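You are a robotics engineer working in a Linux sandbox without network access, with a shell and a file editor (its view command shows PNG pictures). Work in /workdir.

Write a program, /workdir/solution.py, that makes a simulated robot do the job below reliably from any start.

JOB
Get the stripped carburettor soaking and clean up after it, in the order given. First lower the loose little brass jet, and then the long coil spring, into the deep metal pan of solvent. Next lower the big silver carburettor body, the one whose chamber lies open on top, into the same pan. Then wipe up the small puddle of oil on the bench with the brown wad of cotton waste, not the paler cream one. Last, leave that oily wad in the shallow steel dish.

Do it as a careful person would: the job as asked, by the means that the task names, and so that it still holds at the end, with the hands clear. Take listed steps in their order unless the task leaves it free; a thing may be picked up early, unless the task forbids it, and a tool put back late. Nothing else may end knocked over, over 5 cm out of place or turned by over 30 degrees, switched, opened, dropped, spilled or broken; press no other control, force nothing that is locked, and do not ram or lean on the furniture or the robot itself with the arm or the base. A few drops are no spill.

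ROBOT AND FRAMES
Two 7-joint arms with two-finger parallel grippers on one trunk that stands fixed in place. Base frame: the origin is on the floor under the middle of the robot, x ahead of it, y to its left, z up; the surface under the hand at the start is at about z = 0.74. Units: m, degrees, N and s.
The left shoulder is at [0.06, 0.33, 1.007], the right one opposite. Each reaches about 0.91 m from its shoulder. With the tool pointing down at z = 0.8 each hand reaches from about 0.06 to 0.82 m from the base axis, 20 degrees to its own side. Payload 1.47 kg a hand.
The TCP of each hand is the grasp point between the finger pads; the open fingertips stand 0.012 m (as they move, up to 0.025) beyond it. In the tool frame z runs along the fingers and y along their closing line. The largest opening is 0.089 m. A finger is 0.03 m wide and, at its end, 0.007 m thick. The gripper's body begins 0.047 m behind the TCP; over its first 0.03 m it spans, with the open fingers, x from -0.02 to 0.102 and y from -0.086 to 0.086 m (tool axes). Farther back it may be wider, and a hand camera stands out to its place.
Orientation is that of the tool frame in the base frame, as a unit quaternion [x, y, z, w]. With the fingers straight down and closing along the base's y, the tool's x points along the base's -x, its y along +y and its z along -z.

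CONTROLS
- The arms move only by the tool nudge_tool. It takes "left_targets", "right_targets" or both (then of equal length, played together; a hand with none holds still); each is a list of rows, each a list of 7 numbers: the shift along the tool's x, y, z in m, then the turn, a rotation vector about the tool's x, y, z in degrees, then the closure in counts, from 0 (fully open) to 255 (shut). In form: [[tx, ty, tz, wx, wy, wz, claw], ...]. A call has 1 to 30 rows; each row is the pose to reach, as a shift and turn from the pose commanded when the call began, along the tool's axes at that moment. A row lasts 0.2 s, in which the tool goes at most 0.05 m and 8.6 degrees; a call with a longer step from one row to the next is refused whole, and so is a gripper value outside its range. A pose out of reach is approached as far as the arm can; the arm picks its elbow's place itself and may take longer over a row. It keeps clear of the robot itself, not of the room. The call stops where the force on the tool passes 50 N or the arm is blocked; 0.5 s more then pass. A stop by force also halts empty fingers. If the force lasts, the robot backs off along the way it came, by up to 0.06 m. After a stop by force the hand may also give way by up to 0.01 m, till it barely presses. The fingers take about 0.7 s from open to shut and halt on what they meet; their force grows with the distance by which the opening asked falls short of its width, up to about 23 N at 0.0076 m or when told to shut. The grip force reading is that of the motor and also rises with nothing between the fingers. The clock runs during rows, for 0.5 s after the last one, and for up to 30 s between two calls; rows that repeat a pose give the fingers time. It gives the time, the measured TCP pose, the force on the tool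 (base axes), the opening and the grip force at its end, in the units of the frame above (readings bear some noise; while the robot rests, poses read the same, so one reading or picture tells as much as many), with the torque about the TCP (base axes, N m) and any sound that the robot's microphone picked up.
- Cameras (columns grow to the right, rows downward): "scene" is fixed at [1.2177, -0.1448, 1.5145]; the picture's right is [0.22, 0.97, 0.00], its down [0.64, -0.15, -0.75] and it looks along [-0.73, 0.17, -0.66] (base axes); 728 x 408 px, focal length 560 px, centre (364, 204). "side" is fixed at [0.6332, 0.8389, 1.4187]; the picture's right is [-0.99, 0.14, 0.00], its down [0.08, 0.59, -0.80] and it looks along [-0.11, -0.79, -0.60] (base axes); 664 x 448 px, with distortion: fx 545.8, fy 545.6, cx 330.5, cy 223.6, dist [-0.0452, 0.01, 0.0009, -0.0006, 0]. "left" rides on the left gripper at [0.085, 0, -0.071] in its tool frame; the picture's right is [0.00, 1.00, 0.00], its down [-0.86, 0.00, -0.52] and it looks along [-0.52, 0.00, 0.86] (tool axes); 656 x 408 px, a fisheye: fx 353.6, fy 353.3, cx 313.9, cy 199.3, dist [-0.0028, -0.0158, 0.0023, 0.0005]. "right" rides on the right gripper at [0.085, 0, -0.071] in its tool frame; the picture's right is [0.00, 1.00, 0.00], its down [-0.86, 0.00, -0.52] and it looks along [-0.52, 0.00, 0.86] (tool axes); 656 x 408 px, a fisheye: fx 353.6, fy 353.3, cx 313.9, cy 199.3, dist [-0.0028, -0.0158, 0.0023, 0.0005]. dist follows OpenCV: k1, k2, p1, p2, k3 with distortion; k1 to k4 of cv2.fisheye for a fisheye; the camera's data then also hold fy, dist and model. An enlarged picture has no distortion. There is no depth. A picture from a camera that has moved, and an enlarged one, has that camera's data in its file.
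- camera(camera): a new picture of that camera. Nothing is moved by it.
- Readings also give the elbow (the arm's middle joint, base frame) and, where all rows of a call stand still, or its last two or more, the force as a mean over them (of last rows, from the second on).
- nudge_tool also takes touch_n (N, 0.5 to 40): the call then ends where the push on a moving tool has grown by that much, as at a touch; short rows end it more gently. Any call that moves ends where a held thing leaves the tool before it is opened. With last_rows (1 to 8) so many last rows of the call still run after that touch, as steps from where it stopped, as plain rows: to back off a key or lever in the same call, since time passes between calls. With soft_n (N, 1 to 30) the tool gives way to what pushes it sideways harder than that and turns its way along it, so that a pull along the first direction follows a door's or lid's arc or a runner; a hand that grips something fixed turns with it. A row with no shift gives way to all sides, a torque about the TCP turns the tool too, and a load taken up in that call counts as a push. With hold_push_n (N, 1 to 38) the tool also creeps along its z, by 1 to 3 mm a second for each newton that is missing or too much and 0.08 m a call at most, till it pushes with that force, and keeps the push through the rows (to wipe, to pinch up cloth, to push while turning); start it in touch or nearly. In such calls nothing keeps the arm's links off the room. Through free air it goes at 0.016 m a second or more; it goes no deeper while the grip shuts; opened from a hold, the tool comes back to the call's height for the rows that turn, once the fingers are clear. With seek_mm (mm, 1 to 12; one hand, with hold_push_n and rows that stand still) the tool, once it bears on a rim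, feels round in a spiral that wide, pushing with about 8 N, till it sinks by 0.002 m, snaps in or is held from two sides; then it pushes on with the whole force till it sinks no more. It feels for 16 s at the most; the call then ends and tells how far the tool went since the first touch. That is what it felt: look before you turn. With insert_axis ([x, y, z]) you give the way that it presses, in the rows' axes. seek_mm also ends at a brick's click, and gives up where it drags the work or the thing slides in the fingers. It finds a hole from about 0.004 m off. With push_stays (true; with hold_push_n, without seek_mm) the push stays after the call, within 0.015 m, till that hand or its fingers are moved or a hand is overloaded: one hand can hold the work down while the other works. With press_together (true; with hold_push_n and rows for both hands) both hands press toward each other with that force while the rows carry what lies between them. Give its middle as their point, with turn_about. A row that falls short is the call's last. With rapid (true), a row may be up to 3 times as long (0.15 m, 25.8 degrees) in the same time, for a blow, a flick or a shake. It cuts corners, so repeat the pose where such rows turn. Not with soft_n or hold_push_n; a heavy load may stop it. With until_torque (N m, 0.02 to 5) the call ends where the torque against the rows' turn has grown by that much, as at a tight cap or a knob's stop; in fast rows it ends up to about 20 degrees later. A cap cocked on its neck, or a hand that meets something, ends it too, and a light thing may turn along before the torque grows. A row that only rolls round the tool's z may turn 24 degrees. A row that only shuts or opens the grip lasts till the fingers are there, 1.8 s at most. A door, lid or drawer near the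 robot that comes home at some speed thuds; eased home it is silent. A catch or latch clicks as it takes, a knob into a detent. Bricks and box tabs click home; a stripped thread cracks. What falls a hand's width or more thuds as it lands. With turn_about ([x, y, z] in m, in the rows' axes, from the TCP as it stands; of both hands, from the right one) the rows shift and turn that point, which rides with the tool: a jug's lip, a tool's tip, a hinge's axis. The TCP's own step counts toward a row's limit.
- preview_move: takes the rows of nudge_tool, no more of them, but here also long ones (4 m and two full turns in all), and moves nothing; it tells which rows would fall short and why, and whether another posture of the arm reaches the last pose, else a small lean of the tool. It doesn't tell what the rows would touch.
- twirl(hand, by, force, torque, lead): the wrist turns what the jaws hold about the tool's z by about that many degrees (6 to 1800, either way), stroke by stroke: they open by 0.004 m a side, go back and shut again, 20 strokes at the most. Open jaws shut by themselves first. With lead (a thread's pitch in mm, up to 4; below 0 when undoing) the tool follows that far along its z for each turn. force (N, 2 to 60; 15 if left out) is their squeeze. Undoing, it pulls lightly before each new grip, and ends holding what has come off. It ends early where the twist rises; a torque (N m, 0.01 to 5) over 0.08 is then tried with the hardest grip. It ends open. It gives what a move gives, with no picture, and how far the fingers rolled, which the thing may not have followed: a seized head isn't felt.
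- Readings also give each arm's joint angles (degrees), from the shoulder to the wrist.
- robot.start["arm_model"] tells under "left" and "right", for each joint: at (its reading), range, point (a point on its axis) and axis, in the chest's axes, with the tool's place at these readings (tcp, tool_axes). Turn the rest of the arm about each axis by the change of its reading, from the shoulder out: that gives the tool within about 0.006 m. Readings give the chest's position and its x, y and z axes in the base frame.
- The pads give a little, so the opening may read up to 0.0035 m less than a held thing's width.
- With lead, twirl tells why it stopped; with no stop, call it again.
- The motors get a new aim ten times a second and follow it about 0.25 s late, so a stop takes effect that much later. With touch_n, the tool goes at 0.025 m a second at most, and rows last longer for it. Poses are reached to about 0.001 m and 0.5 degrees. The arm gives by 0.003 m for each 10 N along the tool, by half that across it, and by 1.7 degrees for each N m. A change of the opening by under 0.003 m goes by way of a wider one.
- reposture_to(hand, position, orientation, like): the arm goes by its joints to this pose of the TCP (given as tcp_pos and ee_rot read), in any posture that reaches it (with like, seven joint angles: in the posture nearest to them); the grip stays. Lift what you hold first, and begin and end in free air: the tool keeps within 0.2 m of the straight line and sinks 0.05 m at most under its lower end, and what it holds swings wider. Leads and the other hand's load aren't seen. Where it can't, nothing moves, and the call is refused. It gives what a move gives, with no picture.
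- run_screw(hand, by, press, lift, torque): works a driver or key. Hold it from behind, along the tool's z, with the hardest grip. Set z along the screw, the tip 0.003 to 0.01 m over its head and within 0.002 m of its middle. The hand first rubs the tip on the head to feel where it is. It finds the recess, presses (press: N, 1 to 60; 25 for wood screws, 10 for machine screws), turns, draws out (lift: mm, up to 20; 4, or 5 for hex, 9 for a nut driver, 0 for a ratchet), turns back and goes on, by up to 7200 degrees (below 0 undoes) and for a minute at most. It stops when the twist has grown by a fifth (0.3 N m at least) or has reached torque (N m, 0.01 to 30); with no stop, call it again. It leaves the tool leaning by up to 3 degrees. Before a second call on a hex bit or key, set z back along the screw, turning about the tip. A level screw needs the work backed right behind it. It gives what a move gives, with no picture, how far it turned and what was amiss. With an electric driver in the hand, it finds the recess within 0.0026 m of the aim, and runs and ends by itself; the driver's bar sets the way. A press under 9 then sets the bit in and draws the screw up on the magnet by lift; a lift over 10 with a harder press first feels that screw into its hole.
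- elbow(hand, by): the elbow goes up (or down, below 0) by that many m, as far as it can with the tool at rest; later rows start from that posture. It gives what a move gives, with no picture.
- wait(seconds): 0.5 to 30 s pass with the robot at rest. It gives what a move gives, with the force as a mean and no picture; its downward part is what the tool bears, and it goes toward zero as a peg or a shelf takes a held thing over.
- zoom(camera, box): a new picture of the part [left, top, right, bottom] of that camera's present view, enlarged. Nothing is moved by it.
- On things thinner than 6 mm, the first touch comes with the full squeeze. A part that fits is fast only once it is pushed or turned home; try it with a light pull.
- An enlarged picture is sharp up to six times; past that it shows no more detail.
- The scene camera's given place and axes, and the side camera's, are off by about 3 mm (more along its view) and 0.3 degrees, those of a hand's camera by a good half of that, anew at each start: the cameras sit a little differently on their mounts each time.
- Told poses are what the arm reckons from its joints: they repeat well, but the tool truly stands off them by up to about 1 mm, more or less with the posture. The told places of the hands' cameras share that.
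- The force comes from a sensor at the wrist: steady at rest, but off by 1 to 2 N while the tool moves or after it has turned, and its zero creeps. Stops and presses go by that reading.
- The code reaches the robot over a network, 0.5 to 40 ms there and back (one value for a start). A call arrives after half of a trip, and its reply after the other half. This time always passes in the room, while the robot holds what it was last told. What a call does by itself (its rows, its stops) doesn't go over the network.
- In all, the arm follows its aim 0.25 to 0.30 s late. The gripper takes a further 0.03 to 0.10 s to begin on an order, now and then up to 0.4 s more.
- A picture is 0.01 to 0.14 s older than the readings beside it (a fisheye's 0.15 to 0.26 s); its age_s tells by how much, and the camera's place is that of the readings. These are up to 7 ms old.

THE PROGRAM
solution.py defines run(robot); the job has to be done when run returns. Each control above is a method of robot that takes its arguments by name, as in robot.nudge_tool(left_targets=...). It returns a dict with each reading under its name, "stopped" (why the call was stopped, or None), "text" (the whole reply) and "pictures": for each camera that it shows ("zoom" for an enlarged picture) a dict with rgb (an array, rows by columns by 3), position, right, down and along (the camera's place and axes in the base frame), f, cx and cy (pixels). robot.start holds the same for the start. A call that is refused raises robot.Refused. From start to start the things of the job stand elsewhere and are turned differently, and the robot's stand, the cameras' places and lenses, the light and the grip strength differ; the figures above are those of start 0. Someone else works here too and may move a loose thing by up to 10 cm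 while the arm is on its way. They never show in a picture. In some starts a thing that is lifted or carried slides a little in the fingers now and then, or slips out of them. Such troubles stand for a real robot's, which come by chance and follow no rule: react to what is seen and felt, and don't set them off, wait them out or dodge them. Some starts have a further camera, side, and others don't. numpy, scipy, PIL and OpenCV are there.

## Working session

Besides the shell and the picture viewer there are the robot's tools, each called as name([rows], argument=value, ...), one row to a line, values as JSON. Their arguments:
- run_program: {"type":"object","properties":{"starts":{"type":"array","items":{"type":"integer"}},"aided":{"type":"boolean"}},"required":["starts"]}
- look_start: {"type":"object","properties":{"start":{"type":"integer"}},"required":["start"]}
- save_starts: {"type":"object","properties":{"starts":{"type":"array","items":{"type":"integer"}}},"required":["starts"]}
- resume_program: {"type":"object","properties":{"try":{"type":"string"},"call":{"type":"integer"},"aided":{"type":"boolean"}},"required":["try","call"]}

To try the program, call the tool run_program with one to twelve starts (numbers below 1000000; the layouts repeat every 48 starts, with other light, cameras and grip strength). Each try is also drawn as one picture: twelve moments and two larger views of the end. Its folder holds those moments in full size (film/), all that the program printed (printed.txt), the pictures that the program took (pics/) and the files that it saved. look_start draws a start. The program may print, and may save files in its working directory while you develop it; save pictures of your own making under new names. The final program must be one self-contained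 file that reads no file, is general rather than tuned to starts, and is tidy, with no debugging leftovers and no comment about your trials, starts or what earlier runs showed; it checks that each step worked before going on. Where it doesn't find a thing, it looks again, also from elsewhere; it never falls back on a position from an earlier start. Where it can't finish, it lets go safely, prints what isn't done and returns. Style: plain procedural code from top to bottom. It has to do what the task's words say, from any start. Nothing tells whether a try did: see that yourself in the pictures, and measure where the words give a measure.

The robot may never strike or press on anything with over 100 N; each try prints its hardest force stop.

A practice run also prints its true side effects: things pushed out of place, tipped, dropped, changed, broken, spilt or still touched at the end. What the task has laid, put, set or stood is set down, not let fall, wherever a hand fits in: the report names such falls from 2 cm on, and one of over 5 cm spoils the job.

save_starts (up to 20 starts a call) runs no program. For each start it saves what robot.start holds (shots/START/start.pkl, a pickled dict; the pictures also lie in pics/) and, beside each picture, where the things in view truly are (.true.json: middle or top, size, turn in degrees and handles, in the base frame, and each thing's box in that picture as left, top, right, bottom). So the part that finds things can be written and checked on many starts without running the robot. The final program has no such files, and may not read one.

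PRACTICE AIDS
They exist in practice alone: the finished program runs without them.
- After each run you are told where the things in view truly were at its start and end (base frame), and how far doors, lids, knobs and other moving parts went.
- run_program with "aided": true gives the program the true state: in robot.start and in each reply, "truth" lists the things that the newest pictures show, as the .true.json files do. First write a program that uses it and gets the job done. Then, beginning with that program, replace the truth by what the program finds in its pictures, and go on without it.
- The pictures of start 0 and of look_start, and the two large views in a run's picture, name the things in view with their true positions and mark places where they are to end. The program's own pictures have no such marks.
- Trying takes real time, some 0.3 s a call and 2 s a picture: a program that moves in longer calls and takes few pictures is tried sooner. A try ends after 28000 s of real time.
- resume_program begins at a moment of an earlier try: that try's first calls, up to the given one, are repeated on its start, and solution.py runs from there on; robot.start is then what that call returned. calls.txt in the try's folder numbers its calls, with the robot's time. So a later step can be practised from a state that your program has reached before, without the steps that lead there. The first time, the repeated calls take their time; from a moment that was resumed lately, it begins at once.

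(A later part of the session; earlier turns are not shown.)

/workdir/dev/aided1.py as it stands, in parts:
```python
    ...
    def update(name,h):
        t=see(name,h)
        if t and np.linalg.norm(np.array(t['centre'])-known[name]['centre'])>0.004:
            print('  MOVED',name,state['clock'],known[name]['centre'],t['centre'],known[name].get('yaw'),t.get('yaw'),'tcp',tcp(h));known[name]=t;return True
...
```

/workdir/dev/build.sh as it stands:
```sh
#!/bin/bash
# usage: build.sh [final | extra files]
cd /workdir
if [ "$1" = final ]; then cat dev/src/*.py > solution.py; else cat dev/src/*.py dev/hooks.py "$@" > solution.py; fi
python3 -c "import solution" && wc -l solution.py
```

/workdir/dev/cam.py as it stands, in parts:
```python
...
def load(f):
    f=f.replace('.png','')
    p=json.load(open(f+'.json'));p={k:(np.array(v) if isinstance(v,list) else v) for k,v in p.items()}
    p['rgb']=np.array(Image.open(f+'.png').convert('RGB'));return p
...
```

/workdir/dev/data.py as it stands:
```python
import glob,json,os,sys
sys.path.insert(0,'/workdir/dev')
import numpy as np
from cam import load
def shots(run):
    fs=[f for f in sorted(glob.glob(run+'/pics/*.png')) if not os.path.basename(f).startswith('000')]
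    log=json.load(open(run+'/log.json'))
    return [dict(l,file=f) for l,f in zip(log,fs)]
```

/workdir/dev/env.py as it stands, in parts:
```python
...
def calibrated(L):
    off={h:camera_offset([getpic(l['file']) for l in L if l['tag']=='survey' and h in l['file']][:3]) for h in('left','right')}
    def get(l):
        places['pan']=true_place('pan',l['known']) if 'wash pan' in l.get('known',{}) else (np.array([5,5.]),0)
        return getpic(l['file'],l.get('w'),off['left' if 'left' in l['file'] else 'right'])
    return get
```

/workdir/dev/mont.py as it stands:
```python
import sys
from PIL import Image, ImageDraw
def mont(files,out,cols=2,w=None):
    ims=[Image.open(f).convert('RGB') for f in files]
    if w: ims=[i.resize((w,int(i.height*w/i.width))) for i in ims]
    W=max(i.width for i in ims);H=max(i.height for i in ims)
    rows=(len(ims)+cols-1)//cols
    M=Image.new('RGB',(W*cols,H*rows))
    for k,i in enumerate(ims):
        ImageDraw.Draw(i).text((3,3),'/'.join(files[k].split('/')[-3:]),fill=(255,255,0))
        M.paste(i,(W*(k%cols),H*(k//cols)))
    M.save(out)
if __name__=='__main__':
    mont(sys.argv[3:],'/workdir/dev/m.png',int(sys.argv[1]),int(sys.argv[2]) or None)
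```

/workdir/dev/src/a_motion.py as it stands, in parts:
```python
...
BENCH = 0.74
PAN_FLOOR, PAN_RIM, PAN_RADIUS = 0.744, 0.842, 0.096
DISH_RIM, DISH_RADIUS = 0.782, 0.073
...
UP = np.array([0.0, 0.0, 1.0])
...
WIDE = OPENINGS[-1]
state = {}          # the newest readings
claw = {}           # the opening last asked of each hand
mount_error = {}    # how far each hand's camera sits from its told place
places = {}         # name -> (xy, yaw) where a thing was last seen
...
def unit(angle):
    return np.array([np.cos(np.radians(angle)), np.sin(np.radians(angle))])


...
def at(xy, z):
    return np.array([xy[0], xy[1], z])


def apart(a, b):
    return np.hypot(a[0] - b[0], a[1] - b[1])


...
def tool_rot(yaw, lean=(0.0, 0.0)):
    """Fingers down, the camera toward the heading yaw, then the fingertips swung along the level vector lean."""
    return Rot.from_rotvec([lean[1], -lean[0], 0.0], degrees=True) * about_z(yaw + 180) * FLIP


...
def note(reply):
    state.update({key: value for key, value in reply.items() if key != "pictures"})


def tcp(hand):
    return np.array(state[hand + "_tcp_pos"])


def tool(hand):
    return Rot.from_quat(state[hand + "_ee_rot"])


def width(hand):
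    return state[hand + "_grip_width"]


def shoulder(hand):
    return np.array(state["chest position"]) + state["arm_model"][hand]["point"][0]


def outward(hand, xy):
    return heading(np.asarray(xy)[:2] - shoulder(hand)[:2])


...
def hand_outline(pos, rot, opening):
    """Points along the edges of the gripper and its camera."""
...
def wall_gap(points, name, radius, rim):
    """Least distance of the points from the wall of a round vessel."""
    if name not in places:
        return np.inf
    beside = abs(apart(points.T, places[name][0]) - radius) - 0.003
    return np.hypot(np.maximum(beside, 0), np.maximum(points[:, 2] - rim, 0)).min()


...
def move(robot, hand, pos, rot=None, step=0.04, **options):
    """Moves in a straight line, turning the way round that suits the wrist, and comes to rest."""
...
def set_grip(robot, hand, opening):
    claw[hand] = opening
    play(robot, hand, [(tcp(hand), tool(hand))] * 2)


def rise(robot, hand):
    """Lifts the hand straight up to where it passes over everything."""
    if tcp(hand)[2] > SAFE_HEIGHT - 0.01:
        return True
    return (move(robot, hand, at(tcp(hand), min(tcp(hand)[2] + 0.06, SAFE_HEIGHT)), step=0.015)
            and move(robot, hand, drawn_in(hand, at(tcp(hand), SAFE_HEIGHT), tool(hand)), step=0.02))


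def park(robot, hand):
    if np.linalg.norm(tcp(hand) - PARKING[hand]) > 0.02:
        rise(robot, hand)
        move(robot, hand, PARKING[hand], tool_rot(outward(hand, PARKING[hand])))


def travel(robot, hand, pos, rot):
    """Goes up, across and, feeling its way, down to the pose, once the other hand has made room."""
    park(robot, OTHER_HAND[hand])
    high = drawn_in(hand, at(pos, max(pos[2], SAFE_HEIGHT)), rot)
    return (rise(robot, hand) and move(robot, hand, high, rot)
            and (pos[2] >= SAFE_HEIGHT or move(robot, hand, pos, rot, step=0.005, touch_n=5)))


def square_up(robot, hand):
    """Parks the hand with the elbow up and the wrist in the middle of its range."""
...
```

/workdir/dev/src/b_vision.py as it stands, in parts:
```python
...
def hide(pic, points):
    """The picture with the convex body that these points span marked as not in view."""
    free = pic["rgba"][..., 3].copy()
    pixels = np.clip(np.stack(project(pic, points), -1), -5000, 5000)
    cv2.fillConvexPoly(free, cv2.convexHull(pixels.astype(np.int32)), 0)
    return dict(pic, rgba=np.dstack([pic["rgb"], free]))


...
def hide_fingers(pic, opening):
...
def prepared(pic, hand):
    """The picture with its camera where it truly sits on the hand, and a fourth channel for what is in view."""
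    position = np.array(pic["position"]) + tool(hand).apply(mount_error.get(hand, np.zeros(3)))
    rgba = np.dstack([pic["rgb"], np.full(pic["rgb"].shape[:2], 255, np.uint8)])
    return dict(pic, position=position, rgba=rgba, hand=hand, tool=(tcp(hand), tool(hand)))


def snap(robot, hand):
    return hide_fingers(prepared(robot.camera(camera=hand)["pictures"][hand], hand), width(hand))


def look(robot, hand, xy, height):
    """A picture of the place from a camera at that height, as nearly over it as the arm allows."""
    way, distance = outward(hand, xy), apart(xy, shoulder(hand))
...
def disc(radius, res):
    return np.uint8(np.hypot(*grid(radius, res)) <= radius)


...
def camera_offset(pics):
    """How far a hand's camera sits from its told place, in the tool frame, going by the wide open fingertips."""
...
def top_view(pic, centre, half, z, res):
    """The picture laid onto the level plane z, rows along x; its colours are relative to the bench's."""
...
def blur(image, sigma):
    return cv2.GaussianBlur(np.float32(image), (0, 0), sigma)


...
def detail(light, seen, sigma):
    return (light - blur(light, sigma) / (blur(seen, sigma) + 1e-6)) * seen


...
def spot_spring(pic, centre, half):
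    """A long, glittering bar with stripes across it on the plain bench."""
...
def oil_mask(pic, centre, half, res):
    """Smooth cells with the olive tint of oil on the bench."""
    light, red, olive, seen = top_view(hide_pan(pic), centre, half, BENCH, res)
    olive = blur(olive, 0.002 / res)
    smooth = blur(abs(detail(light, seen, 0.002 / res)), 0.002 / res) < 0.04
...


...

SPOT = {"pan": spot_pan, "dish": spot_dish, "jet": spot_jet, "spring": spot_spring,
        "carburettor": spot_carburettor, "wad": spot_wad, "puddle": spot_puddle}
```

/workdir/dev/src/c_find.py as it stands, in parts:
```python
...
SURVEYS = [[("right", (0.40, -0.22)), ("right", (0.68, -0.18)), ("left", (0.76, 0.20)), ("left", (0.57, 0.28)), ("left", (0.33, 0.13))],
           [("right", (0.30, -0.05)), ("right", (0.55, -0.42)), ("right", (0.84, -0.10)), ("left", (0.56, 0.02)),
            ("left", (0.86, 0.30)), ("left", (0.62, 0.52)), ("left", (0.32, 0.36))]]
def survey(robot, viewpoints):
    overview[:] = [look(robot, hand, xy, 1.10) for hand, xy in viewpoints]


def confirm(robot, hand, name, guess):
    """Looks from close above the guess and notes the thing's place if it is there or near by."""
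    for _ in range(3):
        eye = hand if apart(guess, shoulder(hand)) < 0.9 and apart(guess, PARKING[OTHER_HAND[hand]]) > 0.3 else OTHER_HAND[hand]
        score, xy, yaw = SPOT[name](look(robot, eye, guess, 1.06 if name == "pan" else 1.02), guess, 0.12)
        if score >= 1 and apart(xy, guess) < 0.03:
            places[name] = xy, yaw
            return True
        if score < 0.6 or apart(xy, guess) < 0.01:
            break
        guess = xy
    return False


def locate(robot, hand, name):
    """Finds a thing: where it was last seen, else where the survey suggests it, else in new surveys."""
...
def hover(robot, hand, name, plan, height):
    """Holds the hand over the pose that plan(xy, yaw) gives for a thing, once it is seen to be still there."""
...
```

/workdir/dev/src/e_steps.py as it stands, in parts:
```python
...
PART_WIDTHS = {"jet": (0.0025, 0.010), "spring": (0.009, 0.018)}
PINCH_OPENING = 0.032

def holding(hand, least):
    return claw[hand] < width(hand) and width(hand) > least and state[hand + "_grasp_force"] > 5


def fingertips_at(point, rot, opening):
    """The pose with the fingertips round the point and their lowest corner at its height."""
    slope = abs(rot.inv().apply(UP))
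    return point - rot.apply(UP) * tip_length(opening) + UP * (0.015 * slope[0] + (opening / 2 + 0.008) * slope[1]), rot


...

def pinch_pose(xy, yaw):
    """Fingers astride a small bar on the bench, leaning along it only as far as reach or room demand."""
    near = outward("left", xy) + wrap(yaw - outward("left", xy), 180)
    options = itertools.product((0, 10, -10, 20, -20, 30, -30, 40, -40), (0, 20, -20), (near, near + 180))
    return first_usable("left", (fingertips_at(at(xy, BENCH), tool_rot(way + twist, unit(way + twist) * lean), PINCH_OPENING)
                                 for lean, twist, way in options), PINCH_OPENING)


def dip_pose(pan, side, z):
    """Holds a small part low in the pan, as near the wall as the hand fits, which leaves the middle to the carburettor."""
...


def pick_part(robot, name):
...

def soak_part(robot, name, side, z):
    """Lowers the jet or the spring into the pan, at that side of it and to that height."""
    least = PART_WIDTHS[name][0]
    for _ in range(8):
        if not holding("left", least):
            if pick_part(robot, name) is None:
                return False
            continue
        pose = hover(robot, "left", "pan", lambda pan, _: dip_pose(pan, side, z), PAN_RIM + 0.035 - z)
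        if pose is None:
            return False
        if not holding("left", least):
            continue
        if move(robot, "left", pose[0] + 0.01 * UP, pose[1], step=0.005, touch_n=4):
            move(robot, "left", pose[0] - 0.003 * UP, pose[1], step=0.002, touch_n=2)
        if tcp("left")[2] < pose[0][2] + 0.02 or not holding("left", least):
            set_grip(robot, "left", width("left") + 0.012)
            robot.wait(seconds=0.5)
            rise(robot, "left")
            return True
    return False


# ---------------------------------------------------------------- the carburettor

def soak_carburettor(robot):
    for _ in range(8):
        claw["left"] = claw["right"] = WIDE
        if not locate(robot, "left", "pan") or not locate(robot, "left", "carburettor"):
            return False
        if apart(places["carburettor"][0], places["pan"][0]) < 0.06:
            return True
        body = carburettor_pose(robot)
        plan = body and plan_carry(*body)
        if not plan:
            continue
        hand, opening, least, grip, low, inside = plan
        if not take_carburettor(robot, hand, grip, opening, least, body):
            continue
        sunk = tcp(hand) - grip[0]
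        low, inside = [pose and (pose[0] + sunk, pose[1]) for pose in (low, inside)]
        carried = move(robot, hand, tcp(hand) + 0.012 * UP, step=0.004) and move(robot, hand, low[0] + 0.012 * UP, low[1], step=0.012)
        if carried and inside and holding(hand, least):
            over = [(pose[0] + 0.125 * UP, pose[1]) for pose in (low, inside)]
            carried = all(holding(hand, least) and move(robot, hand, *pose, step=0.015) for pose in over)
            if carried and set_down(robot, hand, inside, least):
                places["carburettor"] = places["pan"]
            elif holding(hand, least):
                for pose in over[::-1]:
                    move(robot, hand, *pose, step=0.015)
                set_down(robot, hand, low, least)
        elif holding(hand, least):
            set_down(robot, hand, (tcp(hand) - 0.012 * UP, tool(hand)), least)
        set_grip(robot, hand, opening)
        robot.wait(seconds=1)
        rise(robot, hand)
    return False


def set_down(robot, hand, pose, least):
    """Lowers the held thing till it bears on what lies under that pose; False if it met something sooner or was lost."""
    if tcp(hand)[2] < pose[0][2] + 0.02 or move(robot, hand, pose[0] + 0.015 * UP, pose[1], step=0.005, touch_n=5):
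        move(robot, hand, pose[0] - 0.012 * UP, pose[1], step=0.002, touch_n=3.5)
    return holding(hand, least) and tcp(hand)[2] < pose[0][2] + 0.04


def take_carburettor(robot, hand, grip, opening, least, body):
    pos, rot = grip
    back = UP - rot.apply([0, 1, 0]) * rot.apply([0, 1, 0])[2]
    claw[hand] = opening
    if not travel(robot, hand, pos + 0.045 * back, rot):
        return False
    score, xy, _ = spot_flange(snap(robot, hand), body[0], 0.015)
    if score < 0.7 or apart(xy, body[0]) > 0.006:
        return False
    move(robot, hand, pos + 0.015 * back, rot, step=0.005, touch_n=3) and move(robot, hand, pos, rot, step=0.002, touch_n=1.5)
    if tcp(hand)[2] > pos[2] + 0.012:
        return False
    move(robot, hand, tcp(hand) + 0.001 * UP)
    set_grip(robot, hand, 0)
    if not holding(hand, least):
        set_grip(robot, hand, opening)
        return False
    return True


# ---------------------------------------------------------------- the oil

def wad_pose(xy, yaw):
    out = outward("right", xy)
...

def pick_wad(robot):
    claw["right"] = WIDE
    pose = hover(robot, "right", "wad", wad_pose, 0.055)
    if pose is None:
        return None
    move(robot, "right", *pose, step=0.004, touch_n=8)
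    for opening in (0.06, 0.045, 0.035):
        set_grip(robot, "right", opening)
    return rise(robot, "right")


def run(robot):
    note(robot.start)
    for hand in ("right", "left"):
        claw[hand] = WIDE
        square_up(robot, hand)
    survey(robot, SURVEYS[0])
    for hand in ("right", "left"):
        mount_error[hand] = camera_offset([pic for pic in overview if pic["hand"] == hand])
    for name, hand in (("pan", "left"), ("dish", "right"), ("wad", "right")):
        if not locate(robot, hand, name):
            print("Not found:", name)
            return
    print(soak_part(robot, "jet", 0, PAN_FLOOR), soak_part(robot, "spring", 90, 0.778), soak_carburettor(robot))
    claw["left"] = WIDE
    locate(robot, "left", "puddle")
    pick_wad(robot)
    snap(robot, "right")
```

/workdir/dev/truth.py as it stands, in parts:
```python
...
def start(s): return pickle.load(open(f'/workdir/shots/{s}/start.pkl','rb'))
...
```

View /workdir/dev/m.png

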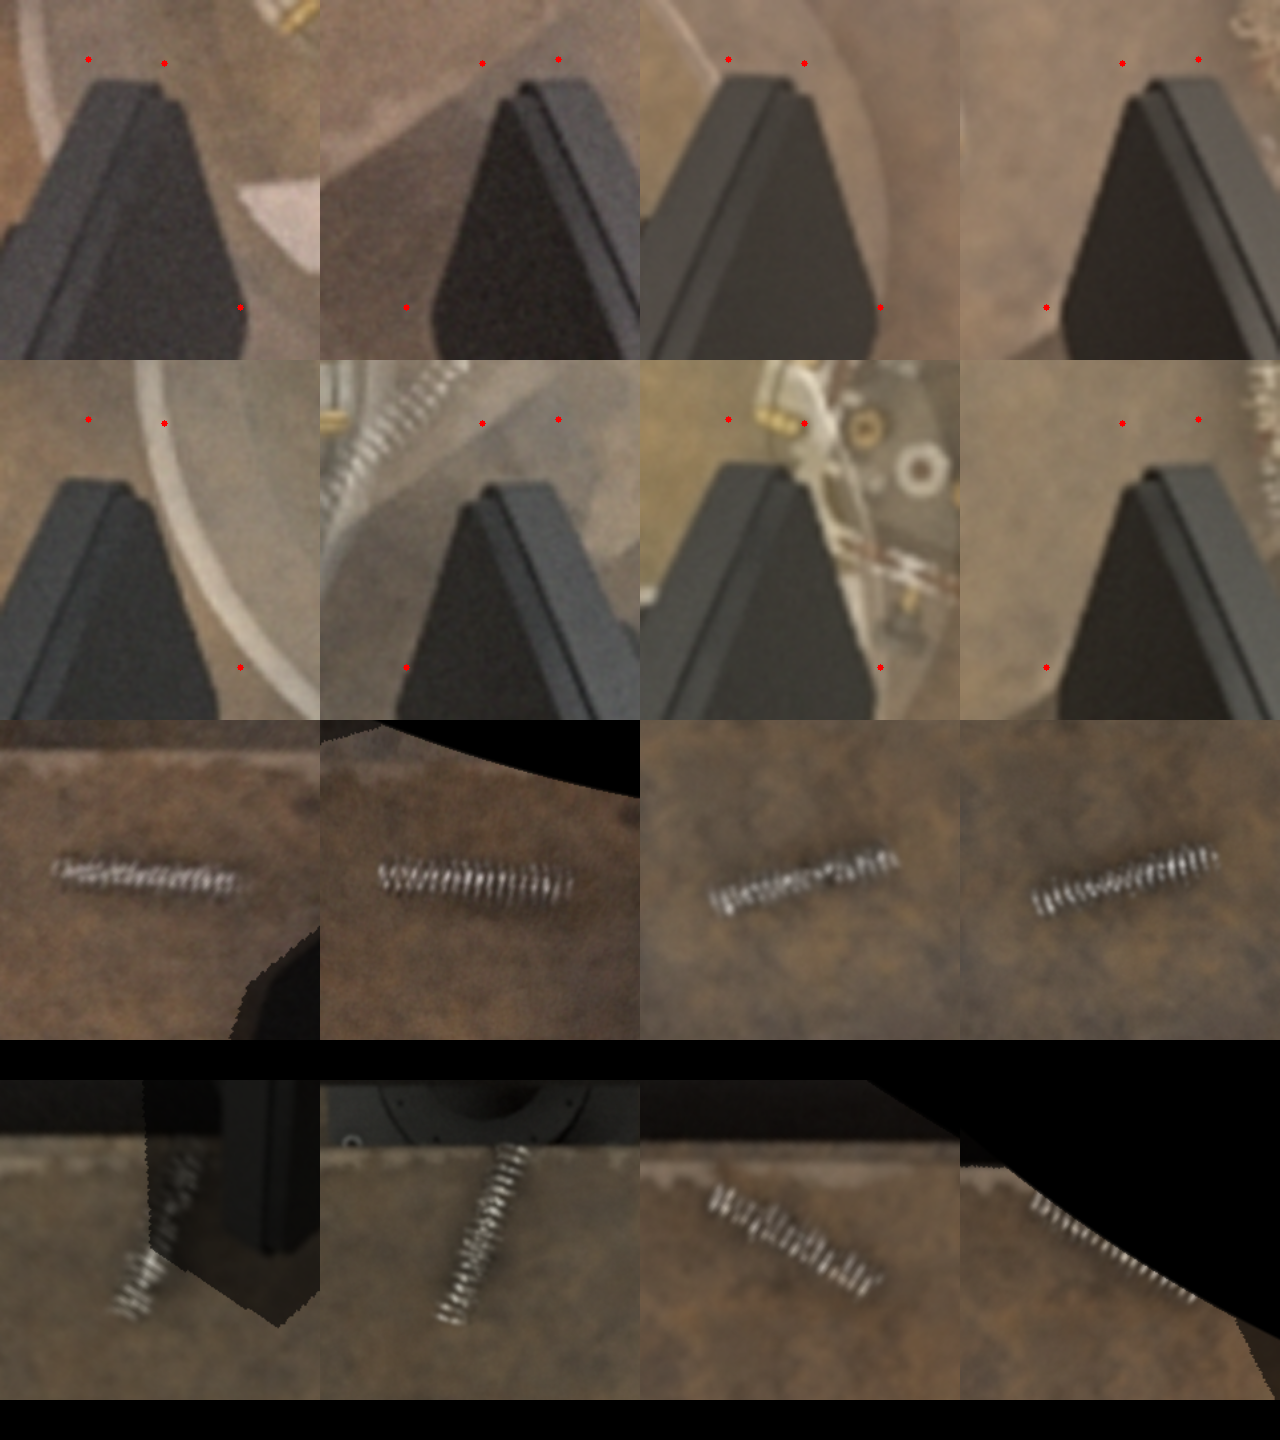

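```bash
cd /workdir; cat > dev/pics.py <<'EOF'
import sys;sys.path.insert(0,'/workdir/dev')
from data import *;from mont import mont
fs=[]
for a in sys.argv[3:]:
    if a.startswith('runs'): L={l['call']:l['file'] for l in shots(a)}
    else: fs.append(L[int(a)])
mont(fs,'/workdir/dev/m.png',int(sys.argv[1]),int(sys.argv[2]))
EOF
tail -3 dev/mont.py; rm dev/m.png; python3 dev/pics.py 3 560 runs/022_start51 57 67 89 73 173 180; head -50 runs/022_start51/calls.txt | tail -12 | cut -c1-150
```

```text
    M.save(out)
if __name__=='__main__':
    mont(sys.argv[3:],'/workdir/dev/m.png',int(sys.argv[1]),int(sys.argv[2]) or None)
39 80.7 s camera
40 86.5 s nudge_tool
41 88.7 s nudge_tool
42 89.9 s nudge_tool
43 91.0 s wait
44 92.7 s nudge_tool
45 94.3 s nudge_tool
46 104.3 s nudge_tool
47 104.4 s camera
48 107.2 s nudge_tool
49 111.6 s nudge_tool
50 111.6 s camera
```

View /workdir/dev/m.png

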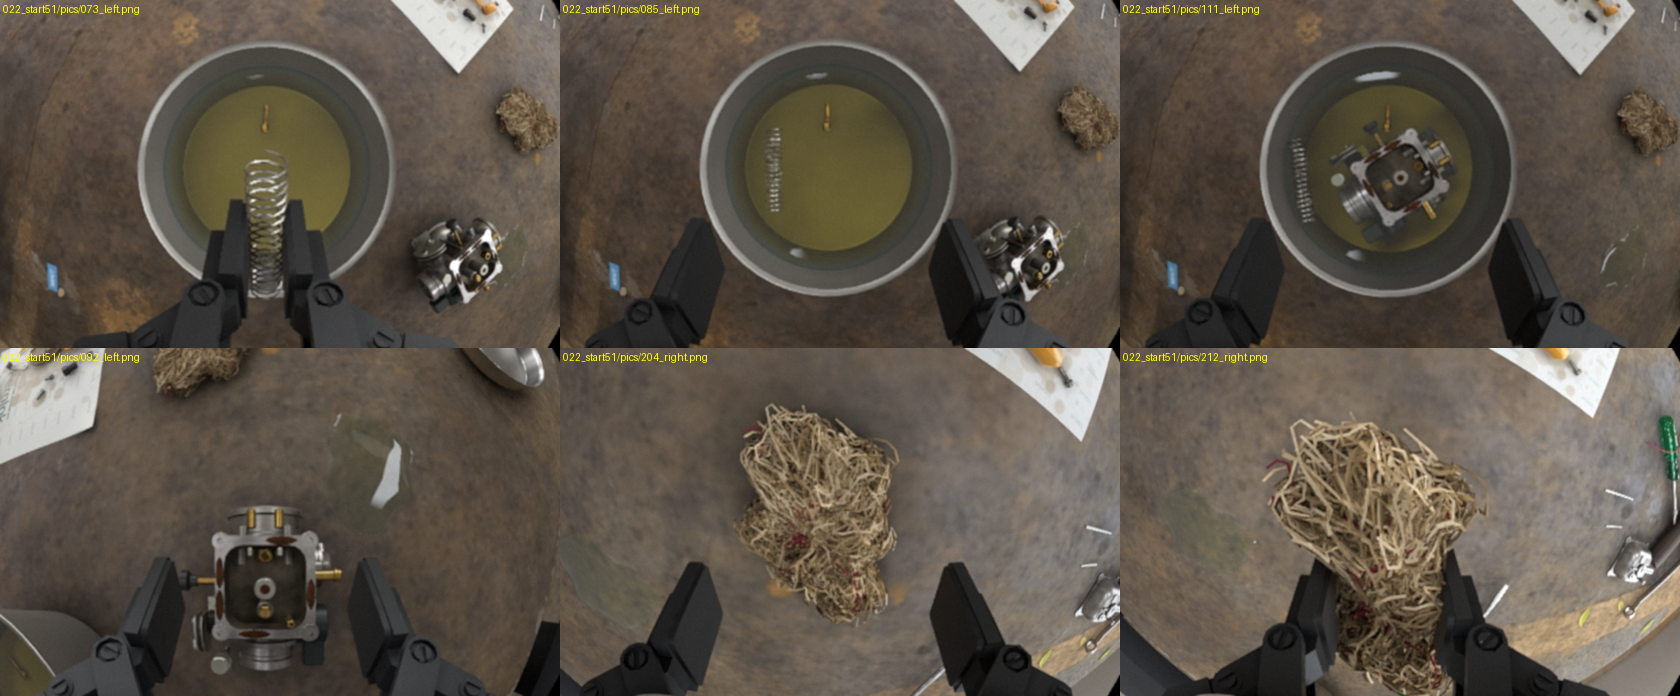

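```bash
cd /workdir; cat > dev/exp8.py <<'EOF'
def dev_run(robot):
    import pickle
    note(robot.start);state['arm_model']=MODEL;claw.update(left=WIDE,right=0.035)
    places['pan']=(np.array([0.746,0.246]),0)
    c=np.array([0.578,-0.083]);look(robot,'left',c,1.02)
    rot=tool_rot(outward('right',c));out=outward('right',c)
    def P(a,b,z=0.769): return at(c+unit(out)*a+unit(out+90)*b,z)
    travel(robot,'right',P(0,0,0.79),rot)
    for z in(0.775,0.771,0.768): move(robot,'right',P(0,0,z),step=0.002)
    look(robot,'left',c,1.02)
    travel(robot,'right',P(0,0,0.79),rot);move(robot,'right',P(0,0,0.768),step=0.002)
    for b in(0.04,-0.04): move(robot,'right',P(0,b,0.768),step=0.008)
    look(robot,'left',c,1.02)
    travel(robot,'right',P(0,0,0.79),rot);move(robot,'right',P(0,0,0.768),step=0.002)
    for a,b in((0.03,0.05),(0.03,-0.05),(0,-0.05),(0,0.05),(-0.03,0.05),(-0.03,-0.05),(0,0)): move(robot,'right',P(a,b,0.768),step=0.008)
    look(robot,'left',c,1.02);snap(robot,'right')
EOF
python3 - <<'EOF'
import pickle,numpy as np
m=pickle.load(open('/workdir/shots/3/start.pkl','rb'))['arm_model']
open('/workdir/dev/model.py','w').write('MODEL='+repr({h:{k:np.array(m[h][k]).tolist() for k in('point','axis')} for h in('left','right')})+'\n')
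EOF
dev/build.sh dev/model.py dev/exp8.py
```

```text
846 solution.py
```

resume_program(try="022_start51", call=179, aided=true)

```text
start 51: the program ran to its end; ended at 441 s after 42 calls; force stops 0; side effects: cotton waste is still touched; picture: runs/023_start51/film.png
truly, at the start (base frame, m): main jet middle [0.446, -0.06, 0.743], turned -90.0 degrees; wash pan middle [0.746, 0.246, 0.791], turned 170.0 degrees; slide spring middle [0.411, 0.134, 0.748], turned 104.0 degrees; stripped carburettor middle [0.618, 0.047, 0.785], turned 115.0 degrees; oily cotton waste middle [0.767, -0.134, 0.756]; steel parts dish middle [0.468, -0.332, 0.761], turned -46.0 degrees; idle screw middle [0.624, 0.092, 0.819], turned to 180.0 degrees (shut 0.0, open 540.0); throttle lever middle [0.637, 0.084, 0.787], turned to -0.0 degrees (shut 0.0, open 75.0); choke knob middle [0.662, 0.062, 0.793], slid to 0.0 (shut 0.0, open 0.013)
truly, at the end (base frame, m): main jet middle [0.796, 0.242, 0.747], turned -97.0 degrees; wash pan middle [0.746, 0.246, 0.791], turned 170.0 degrees; slide spring middle [0.744, 0.322, 0.809], turned -178.0 degrees; stripped carburettor middle [0.736, 0.242, 0.789], turned 115.0 degrees; oily cotton waste middle [0.398, -0.52, 0.966]; steel parts dish middle [0.468, -0.332, 0.761], turned -46.0 degrees; big screwdriver middle [0.706, -0.361, 0.753], turned 33.0 degrees; pilot jet middle [0.733, 0.248, 0.827], turned 115.0 degrees; bowl screw middle [0.91, -0.089, 0.743], turned 72.0 degrees; idle screw middle [0.741, 0.286, 0.823], turned to 180.0 degrees (shut 0.0, open 540.0); choke knob middle [0.78, 0.256, 0.797], slid to 0.0 (shut 0.0, open 0.013); throttle lever middle [0.755, 0.278, 0.791], turned to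 -0.0 degrees (shut 0.0, open 75.0); plunger nut middle [0.928, -0.064, 0.746], turned -125.0 degrees; bowl screw middle [0.954, -0.021, 0.743], turned -19.0 degrees; twin float middle [0.954, -0.101, 0.749], turned -67.0 degrees; bowl screw middle [0.959, -0.045, 0.743], turned -69.0 degrees
truly, parts that move: idle screw turns from 0 (shut) to 540 (open) degrees: 180 at the start, 180 to 180 on the way, 180 at the end; throttle lever turns from 0 (shut) to 75 (open) degrees: -0 at the start, -0 to -0 on the way, -0 at the end; choke knob slides from 0 (shut) to 13 (open) mm: 0 at the start, 0 to 0 on the way, 0 at the end
```

```bash
cd /workdir; R=$(ls -d runs/* | tail -1); grep -v "park\|look>travel" $R/trace.txt | cut -c1-160; python3 dev/mont.py 3 560 $(ls $R/pics/*.png | tail -5)
```

```text
 332.1 3 camera left dev_run>look
 337.0 5 dev_run>travel>move r [0.58, -0.084, 0.899] w 0.0375 g 8.2 F [-0.6, -0.6, 0.0] 
 340.2 6 dev_run>travel>move r [0.578, -0.084, 0.79] w 0.0375 g 8.3 F [0.0, 0.3, -0.3] 
 345.4 7 dev_run>move r [0.578, -0.083, 0.775] w 0.0375 g 8.2 F [0.0, 0.2, 0.0] 
 347.8 8 dev_run>move r [0.578, -0.083, 0.772] w 0.0375 g 9.1 F [0.0, -0.2, 1.7] 
 349.2 9 dev_run>move r [0.578, -0.083, 0.77] w 0.0375 g 9.3 F [-0.3, -0.6, 4.5] 
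 362.0 14 camera left dev_run>look
 366.8 16 dev_run>travel>move r [0.578, -0.083, 0.901] w 0.0375 g 8.2 F [-0.1, -0.1, -0.2] 
 370.2 17 dev_run>travel>move r [0.578, -0.083, 0.79] w 0.0375 g 8.8 F [0.1, -0.1, -0.2] 
 375.6 18 dev_run>move r [0.578, -0.082, 0.77] w 0.0375 g 8.9 F [-0.7, -1.0, 3.3] 
 378.8 19 dev_run>move r [0.563, -0.05, 0.769] w 0.038 g 9.6 F [1.0, -2.7, 5.0] 
 380.6 20 dev_run>move r [0.593, -0.114, 0.767] w 0.0375 g 8.2 F [-0.8, 1.9, 4.3] 
 394.6 25 camera left dev_run>look
 399.4 27 dev_run>travel>move r [0.578, -0.083, 0.9] w 0.0375 g 8.3 F [0.0, 0.0, -0.2] 
 402.8 28 dev_run>travel>move r [0.578, -0.084, 0.79] w 0.0375 g 9.3 F [-0.1, -0.3, -0.3] 
 408.0 29 dev_run>move r [0.578, -0.083, 0.77] w 0.0375 g 9.3 F [-0.4, -0.6, 3.0] 
 411.2 30 dev_run>move r [0.584, -0.026, 0.769] w 0.0375 g 9.2 F [-0.5, -2.6, 4.9] 
 413.6 31 dev_run>move r [0.626, -0.11, 0.767] w 0.0375 g 8.3 F [-1.2, 2.0, 3.9] 
 417.0 32 dev_run>move r [0.601, -0.13, 0.768] w 0.0375 g 8.8 F [1.3, 1.2, 3.2] 
 418.6 33 dev_run>move r [0.557, -0.041, 0.768] w 0.0375 g 8.7 F [0.6, -2.5, 4.6] 
 422.0 34 dev_run>move r [0.529, -0.049, 0.768] w 0.0375 g 8.3 F [1.5, 0.5, 3.5] 
 423.6 35 dev_run>move r [0.57, -0.139, 0.768] w 0.0375 g 8.3 F [-1.0, 1.5, 3.2] 
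 427.0 36 dev_run>move r [0.58, -0.087, 0.768] w 0.0375 g 8.9 F [-0.5, -2.4, 4.2] 
 440.9 41 camera left dev_run>look
 440.9 42 camera right dev_run
```

View /workdir/dev/m.png

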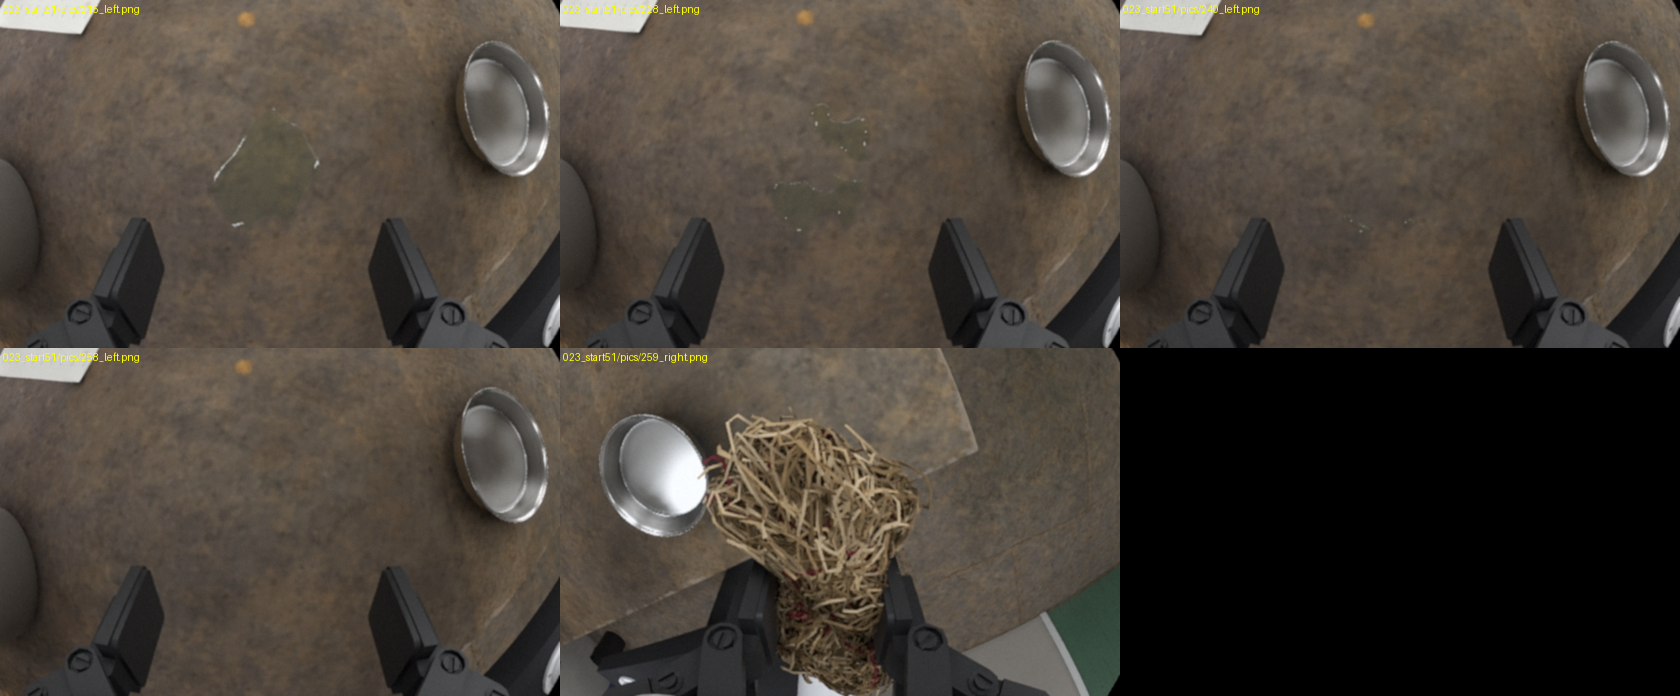

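```bash
cd /workdir; cat > dev/t.py <<'EOF'
exec(open('dev/env.py').read())
for run,calls in(('runs/022_start51',(19,37,57,67,89)),('runs/022_start2',None)):
    L=shots(run);get=calibrated(L)
    for l in L:
        p=get(l);pan=places['pan'][0]
        if apart(p['position'],pan)>0.02 or abs(p['position'][2]-1.06)>0.01: continue
        light,red,olive,seen=top_view(p,pan,0.08,0.75,0.001);D=disc(0.08,0.001)>0
        orange=(blur(detail(red,seen,8),1)>0.06)&(olive>0.1)&D
        l2,r2,o2,s2=top_view(p,pan,0.05,0.8,0.001);D2=(disc(0.05,0.001)>0)&s2
        print(run,l['call'],'jet',orange.sum(),'spring',round(spot_spring(p,pan,0.09)[0],2),'cover',((o2<0.2)&(l2<0.6))[D2].mean().round(2),np.median(o2[D2]).round(2))
EOF
python3 dev/t.py
```

```text
runs/022_start51 19 jet 0 spring 0.45 cover 0.1 0.23
runs/022_start51 37 jet 15 spring 0.48 cover 0.07 0.23
runs/022_start51 57 jet 109 spring 1.01 cover 0.14 0.39
runs/022_start51 67 jet 119 spring 1.23 cover 0.02 0.4
runs/022_start51 89 jet 544 spring 1.32 cover 0.71 0.06
runs/022_start2 19 jet 0 spring 0.52 cover 0.02 0.25
runs/022_start2 64 jet 27 spring 0.59 cover 0.0 0.26
runs/022_start2 84 jet 67 spring 1.07 cover 0.09 0.45
runs/022_start2 94 jet 78 spring 1.75 cover 0.01 0.44
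runs/022_start2 116 jet 440 spring 1.72 cover 0.67 0.06
```

```bash
cd /workdir; python3 - <<'EOF'
s=open('dev/src/b_vision.py').read()
s=s.replace('''def snap(robot, hand):
    return hide_fingers(prepared(robot.camera(camera=hand)["pictures"][hand], hand), width(hand))
''','''def snap(robot, hand):
    pic = hide_fingers(prepared(robot.camera(camera=hand)["pictures"][hand], hand), width(hand))
    if holding(hand, 0.02):
        pic = hide(pic, tcp(hand) + tool(hand).apply(list(itertools.product((-0.07, 0.07), (-0.035, 0.035), (0, 0.03)))))
    return pic
''')
s=s.replace('''SPOT = {''','''def shows_in_pan(pic, name):
    """Whether a picture from over the pan shows the jet, the spring or the carburettor in the solvent."""
    pan, res = places["pan"][0], 0.001
    if name == "spring":
        return spot_spring(pic, pan, 0.09)[0] > 0.8
    if name == "jet":
        _, red, olive, seen = top_view(pic, pan, 0.08, PAN_FLOOR, res)
        return np.sum((blur(detail(red, seen, 8), 1) > 0.06) & (olive > 0.1) & (disc(0.08, res) > 0)) > 35
    light, _, olive, _ = top_view(pic, pan, 0.05, 0.8, res)
    return np.mean(((olive < 0.15) & (light < 0.6))[disc(0.05, res) > 0]) > 0.35


SPOT = {''')
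open('dev/src/b_vision.py','w').write(s)

s=open('dev/src/a_motion.py').read()
s=s.replace('''def shoulder(hand):''','''def holding(hand, least):
    """Whether the fingers squeeze something thicker than that."""
    return width(hand) > max(least, claw[hand]) and state[hand + "_grasp_force"] > 3


def shoulder(hand):''')
open('dev/src/a_motion.py','w').write(s)

s=open('dev/src/c_find.py').read()
s=s.replace('''        score, xy, yaw = SPOT[name](look(robot, eye, guess, 1.06 if name == "pan" else 1.02), guess, 0.12)
''','''        aside = unit(outward(eye, guess) - 90) * 0.18 * holding(eye, 0.02)
        score, xy, yaw = SPOT[name](look(robot, eye, guess + aside, 1.06 if name == "pan" else 1.02), guess, 0.12)
''')
open('dev/src/c_find.py','w').write(s)

s=open('dev/src/e_steps.py').read()
a=s.index('def holding');b=s.index('def fingertips_at');s=s[:a]+s[b:]
a=s.index('def soak_part');b=s.index('# ---------------------------------------------------------------- the carburettor')
s=s[:a]+'''def in_pan(robot, name):
    return locate(robot, "left", "pan") and shows_in_pan(snap(robot, "left"), name)


def soak_part(robot, name, side, z):
    """Lowers the jet or the spring into the pan, at that side of it and to that height."""
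    least, taken, dipped = PART_WIDTHS[name][0], False, False
    for _ in range(10):
        if not holding("left", least):
            claw["left"] = PINCH_OPENING
            if taken and in_pan(robot, name):
                return True
            taken = pick_part(robot, name)
            if taken is None:
                return dipped
            continue
        pose = hover(robot, "left", "pan", lambda pan, _: dip_pose(pan, side, z), PAN_RIM + 0.035 - z)
        if pose is None:
            return False
        dipped = holding("left", least)
        if dipped and set_down(robot, "left", pose, least, 0.003, 2):
            let_go(robot, "left", width("left") + 0.013)
    return False


'''+s[b:]
a=s.index('def set_down');b=s.index('def take_carburettor');s=s[:a]+s[b:]
s=s.replace('''def pinch_pose(''','''def set_down(robot, hand, pose, least, beyond, force):
    """Lowers the held thing till it bears on something; False if that is far above the pose, or if it was lost."""
    pos, rot = pose
    if tcp(hand)[2] < pos[2] + 0.02 or move(robot, hand, pos + 0.014 * UP, rot, step=0.005, touch_n=force + 2):
        move(robot, hand, pos - beyond * UP, rot, step=0.002, touch_n=force)
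    return holding(hand, least) and tcp(hand)[2] < pos[2] + 0.035


def let_go(robot, hand, opening):
    set_grip(robot, hand, opening)
    rise(robot, hand)


def pinch_pose(''')
s=s.replace('''            if carried and set_down(robot, hand, inside, least):
                places["carburettor"] = places["pan"]
            elif holding(hand, least):
                for pose in over[::-1]:
                    move(robot, hand, *pose, step=0.015)
                set_down(robot, hand, low, least)
        elif holding(hand, least):
            set_down(robot, hand, (tcp(hand) - 0.012 * UP, tool(hand)), least)
        set_grip(robot, hand, opening)
        robot.wait(seconds=1)
        rise(robot, hand)
''','''            if not (carried and set_down(robot, hand, inside, least, 0.012, 3.5)) and holding(hand, least):
                for pose in over[::-1]:
                    move(robot, hand, *pose, step=0.015)
                set_down(robot, hand, low, least, 0.012, 3.5)
        elif holding(hand, least):
            set_down(robot, hand, (tcp(hand) - 0.012 * UP, tool(hand)), least, 0.012, 3.5)
        places["carburettor"] = tcp(hand)[:2], 0.0
        let_go(robot, hand, opening)
''')
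s=s.replace('''        if not locate(robot, "left", "pan") or not locate(robot, "left", "carburettor"):
            return False
        if apart(places["carburettor"][0], places["pan"][0]) < 0.06:
            return True
''','''        if in_pan(robot, "carburettor"):
            return True
        if not locate(robot, "left", "carburettor"):
            return False
''')
a=s.index('def pick_wad')
s=s[:a]+'''def pick_wad(robot):
    """True once the right hand holds the wad clear of the bench."""
    for _ in range(4):
        if holding("right", WAD_WIDTH):
            return True
        claw["right"] = WIDE
        pose = hover(robot, "right", "wad", wad_pose, 0.055)
        if pose is None:
            return False
        move(robot, "right", *pose, step=0.004, touch_n=8)
        for opening in (0.06, 0.045, WAD_WIDTH):
            set_grip(robot, "right", opening)
        if holding("right", WAD_WIDTH):
            rise(robot, "right")
        else:
            let_go(robot, "right", WIDE)
    return holding("right", WAD_WIDTH)


def oil_left(robot, puddle):
    """Places on the bench round the puddle's that show oil, or None if the bench there is clean."""
    res = 0.001
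    claw["left"] = WIDE
    oil = oil_mask(look(robot, "left", puddle, 1.02), puddle, 0.085, res)
    oil = cv2.morphologyEx(oil & disc(0.085, res), cv2.MORPH_OPEN, disc(0.003, res))
    return puddle + (np.argwhere(oil) - len(oil) // 2) * res if oil.sum() * res ** 2 > 1.5e-4 else None


def wipe_strokes(oil, yaw):
    """Corners of a path that draws the wad broadside to and fro over the oil."""
    axes = np.array([unit(yaw), unit(yaw + 90)])
    low, high = (oil @ axes.T).min(0), (oil @ axes.T).max(0)
    inset = min(0.012, (high[0] - low[0]) / 2)
    lines = np.linspace(low[0] + inset, high[0] - inset, 2 + int((high[0] - low[0]) / 0.03))
    ends = (low[1] - 0.008, high[1] + 0.008)
    return np.array([(line, end) for index, line in enumerate(lines) for end in ends[::1 - 2 * (index % 2)]]) @ axes


def room_to_wipe(oil, yaw):
    points = np.vstack([np.vstack([hand_outline(at(xy, 0.77), tool_rot(yaw), WAD_WIDTH), np.linspace(at(xy - unit(yaw) * 0.07, BENCH), at(xy + unit(yaw) * 0.07, BENCH), 7)])
                        for xy in wipe_strokes(oil, yaw)])
    return min(0.03, wall_gap(points, "pan", PAN_RADIUS, PAN_RIM), wall_gap(points, "dish", DISH_RADIUS, DISH_RIM))


def wipe_oil(robot):
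    """Wipes, and looks, till no oil shows."""
    if not locate(robot, "left", "puddle"):
        return False
    puddle = places["puddle"][0]
    for _ in range(5):
        oil = oil_left(robot, puddle)
        if oil is None:
            return True
        if not pick_wad(robot):
            return False
        yaw = max(outward("right", puddle) + np.array([0, 30, -30, 60, -60, 90]), key=lambda yaw: room_to_wipe(oil, yaw))
        strokes, rot = wipe_strokes(oil, yaw), tool_rot(yaw)
        down = fingertips_at(at(strokes[0], BENCH + 0.002), rot, WAD_WIDTH)[0]
        if travel(robot, "right", down + 0.025 * UP, rot):
            move(robot, "right", down, rot, step=0.002, touch_n=3)
            level = min(tcp("right")[2], down[2] + 0.008)
            for xy in [*strokes[1:], *strokes[-2::-1]]:
                if not (holding("right", WAD_WIDTH) and move(robot, "right", at(xy, level), rot, step=0.008)):
                    break
        if not holding("right", WAD_WIDTH):
            places["wad"] = tcp("right")[:2], 0.0
            let_go(robot, "right", WIDE)
    return False


def put_wad_in_dish(robot):
    for _ in range(4):
        if not pick_wad(robot) or not locate(robot, "right", "dish"):
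            return False
        dish = places["dish"][0]
        pos, rot = fingertips_at(at(dish, BENCH + 0.008), tool_rot(outward("right", dish)), WAD_WIDTH)
        if holding("right", WAD_WIDTH) and travel(robot, "right", pos + 0.06 * UP, rot):
            set_down(robot, "right", (pos, rot), WAD_WIDTH, 0.002, 2.5)
        elif holding("right", WAD_WIDTH):
            continue
        places["wad"] = tcp("right")[:2], 0.0
        let_go(robot, "right", WIDE)
        if locate(robot, "right", "wad") and locate(robot, "right", "dish") and apart(places["wad"][0], places["dish"][0]) < 0.025:
            return True
    return False


# ---------------------------------------------------------------- the job

def get_ready(robot):
    """Parks the arms, surveys the bench and finds the vessels and the wad, which the hands must keep clear of."""
    note(robot.start)
    for hand in ("right", "left"):
        claw[hand] = WIDE
        square_up(robot, hand)
    survey(robot, SURVEYS[0])
    for hand in ("right", "left"):
        mount_error[hand] = camera_offset([pic for pic in overview if pic["hand"] == hand])
    return locate(robot, "left", "pan") and locate(robot, "right", "dish") and locate(robot, "right", "wad")


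def run(robot):
    steps = [("finding the pan, the dish and the wad", get_ready, ()),
             ("soaking the jet", soak_part, ("jet", 0, PAN_FLOOR)),
             ("soaking the spring", soak_part, ("spring", 90, 0.778)),
             ("soaking the carburettor", soak_carburettor, ()),
             ("wiping up the oil", wipe_oil, ()),
             ("leaving the wad in the dish", put_wad_in_dish, ())]
    for index, (_, step, details) in enumerate(steps):
        if not step(robot, *details):
            print("Not done:", "; ".join(name for name, _, _ in steps[index:]))
            break
    else:
        print("All done.")
    for hand in ("right", "left"):
        park(robot, hand)
'''
s=s.replace('''# ---------------------------------------------------------------- the oil

''','''# ---------------------------------------------------------------- the oil and the wad

WAD_WIDTH = 0.035


''')
open('dev/src/e_steps.py','w').write(s)
EOF
dev/build.sh
```

```text
942 solution.py
```

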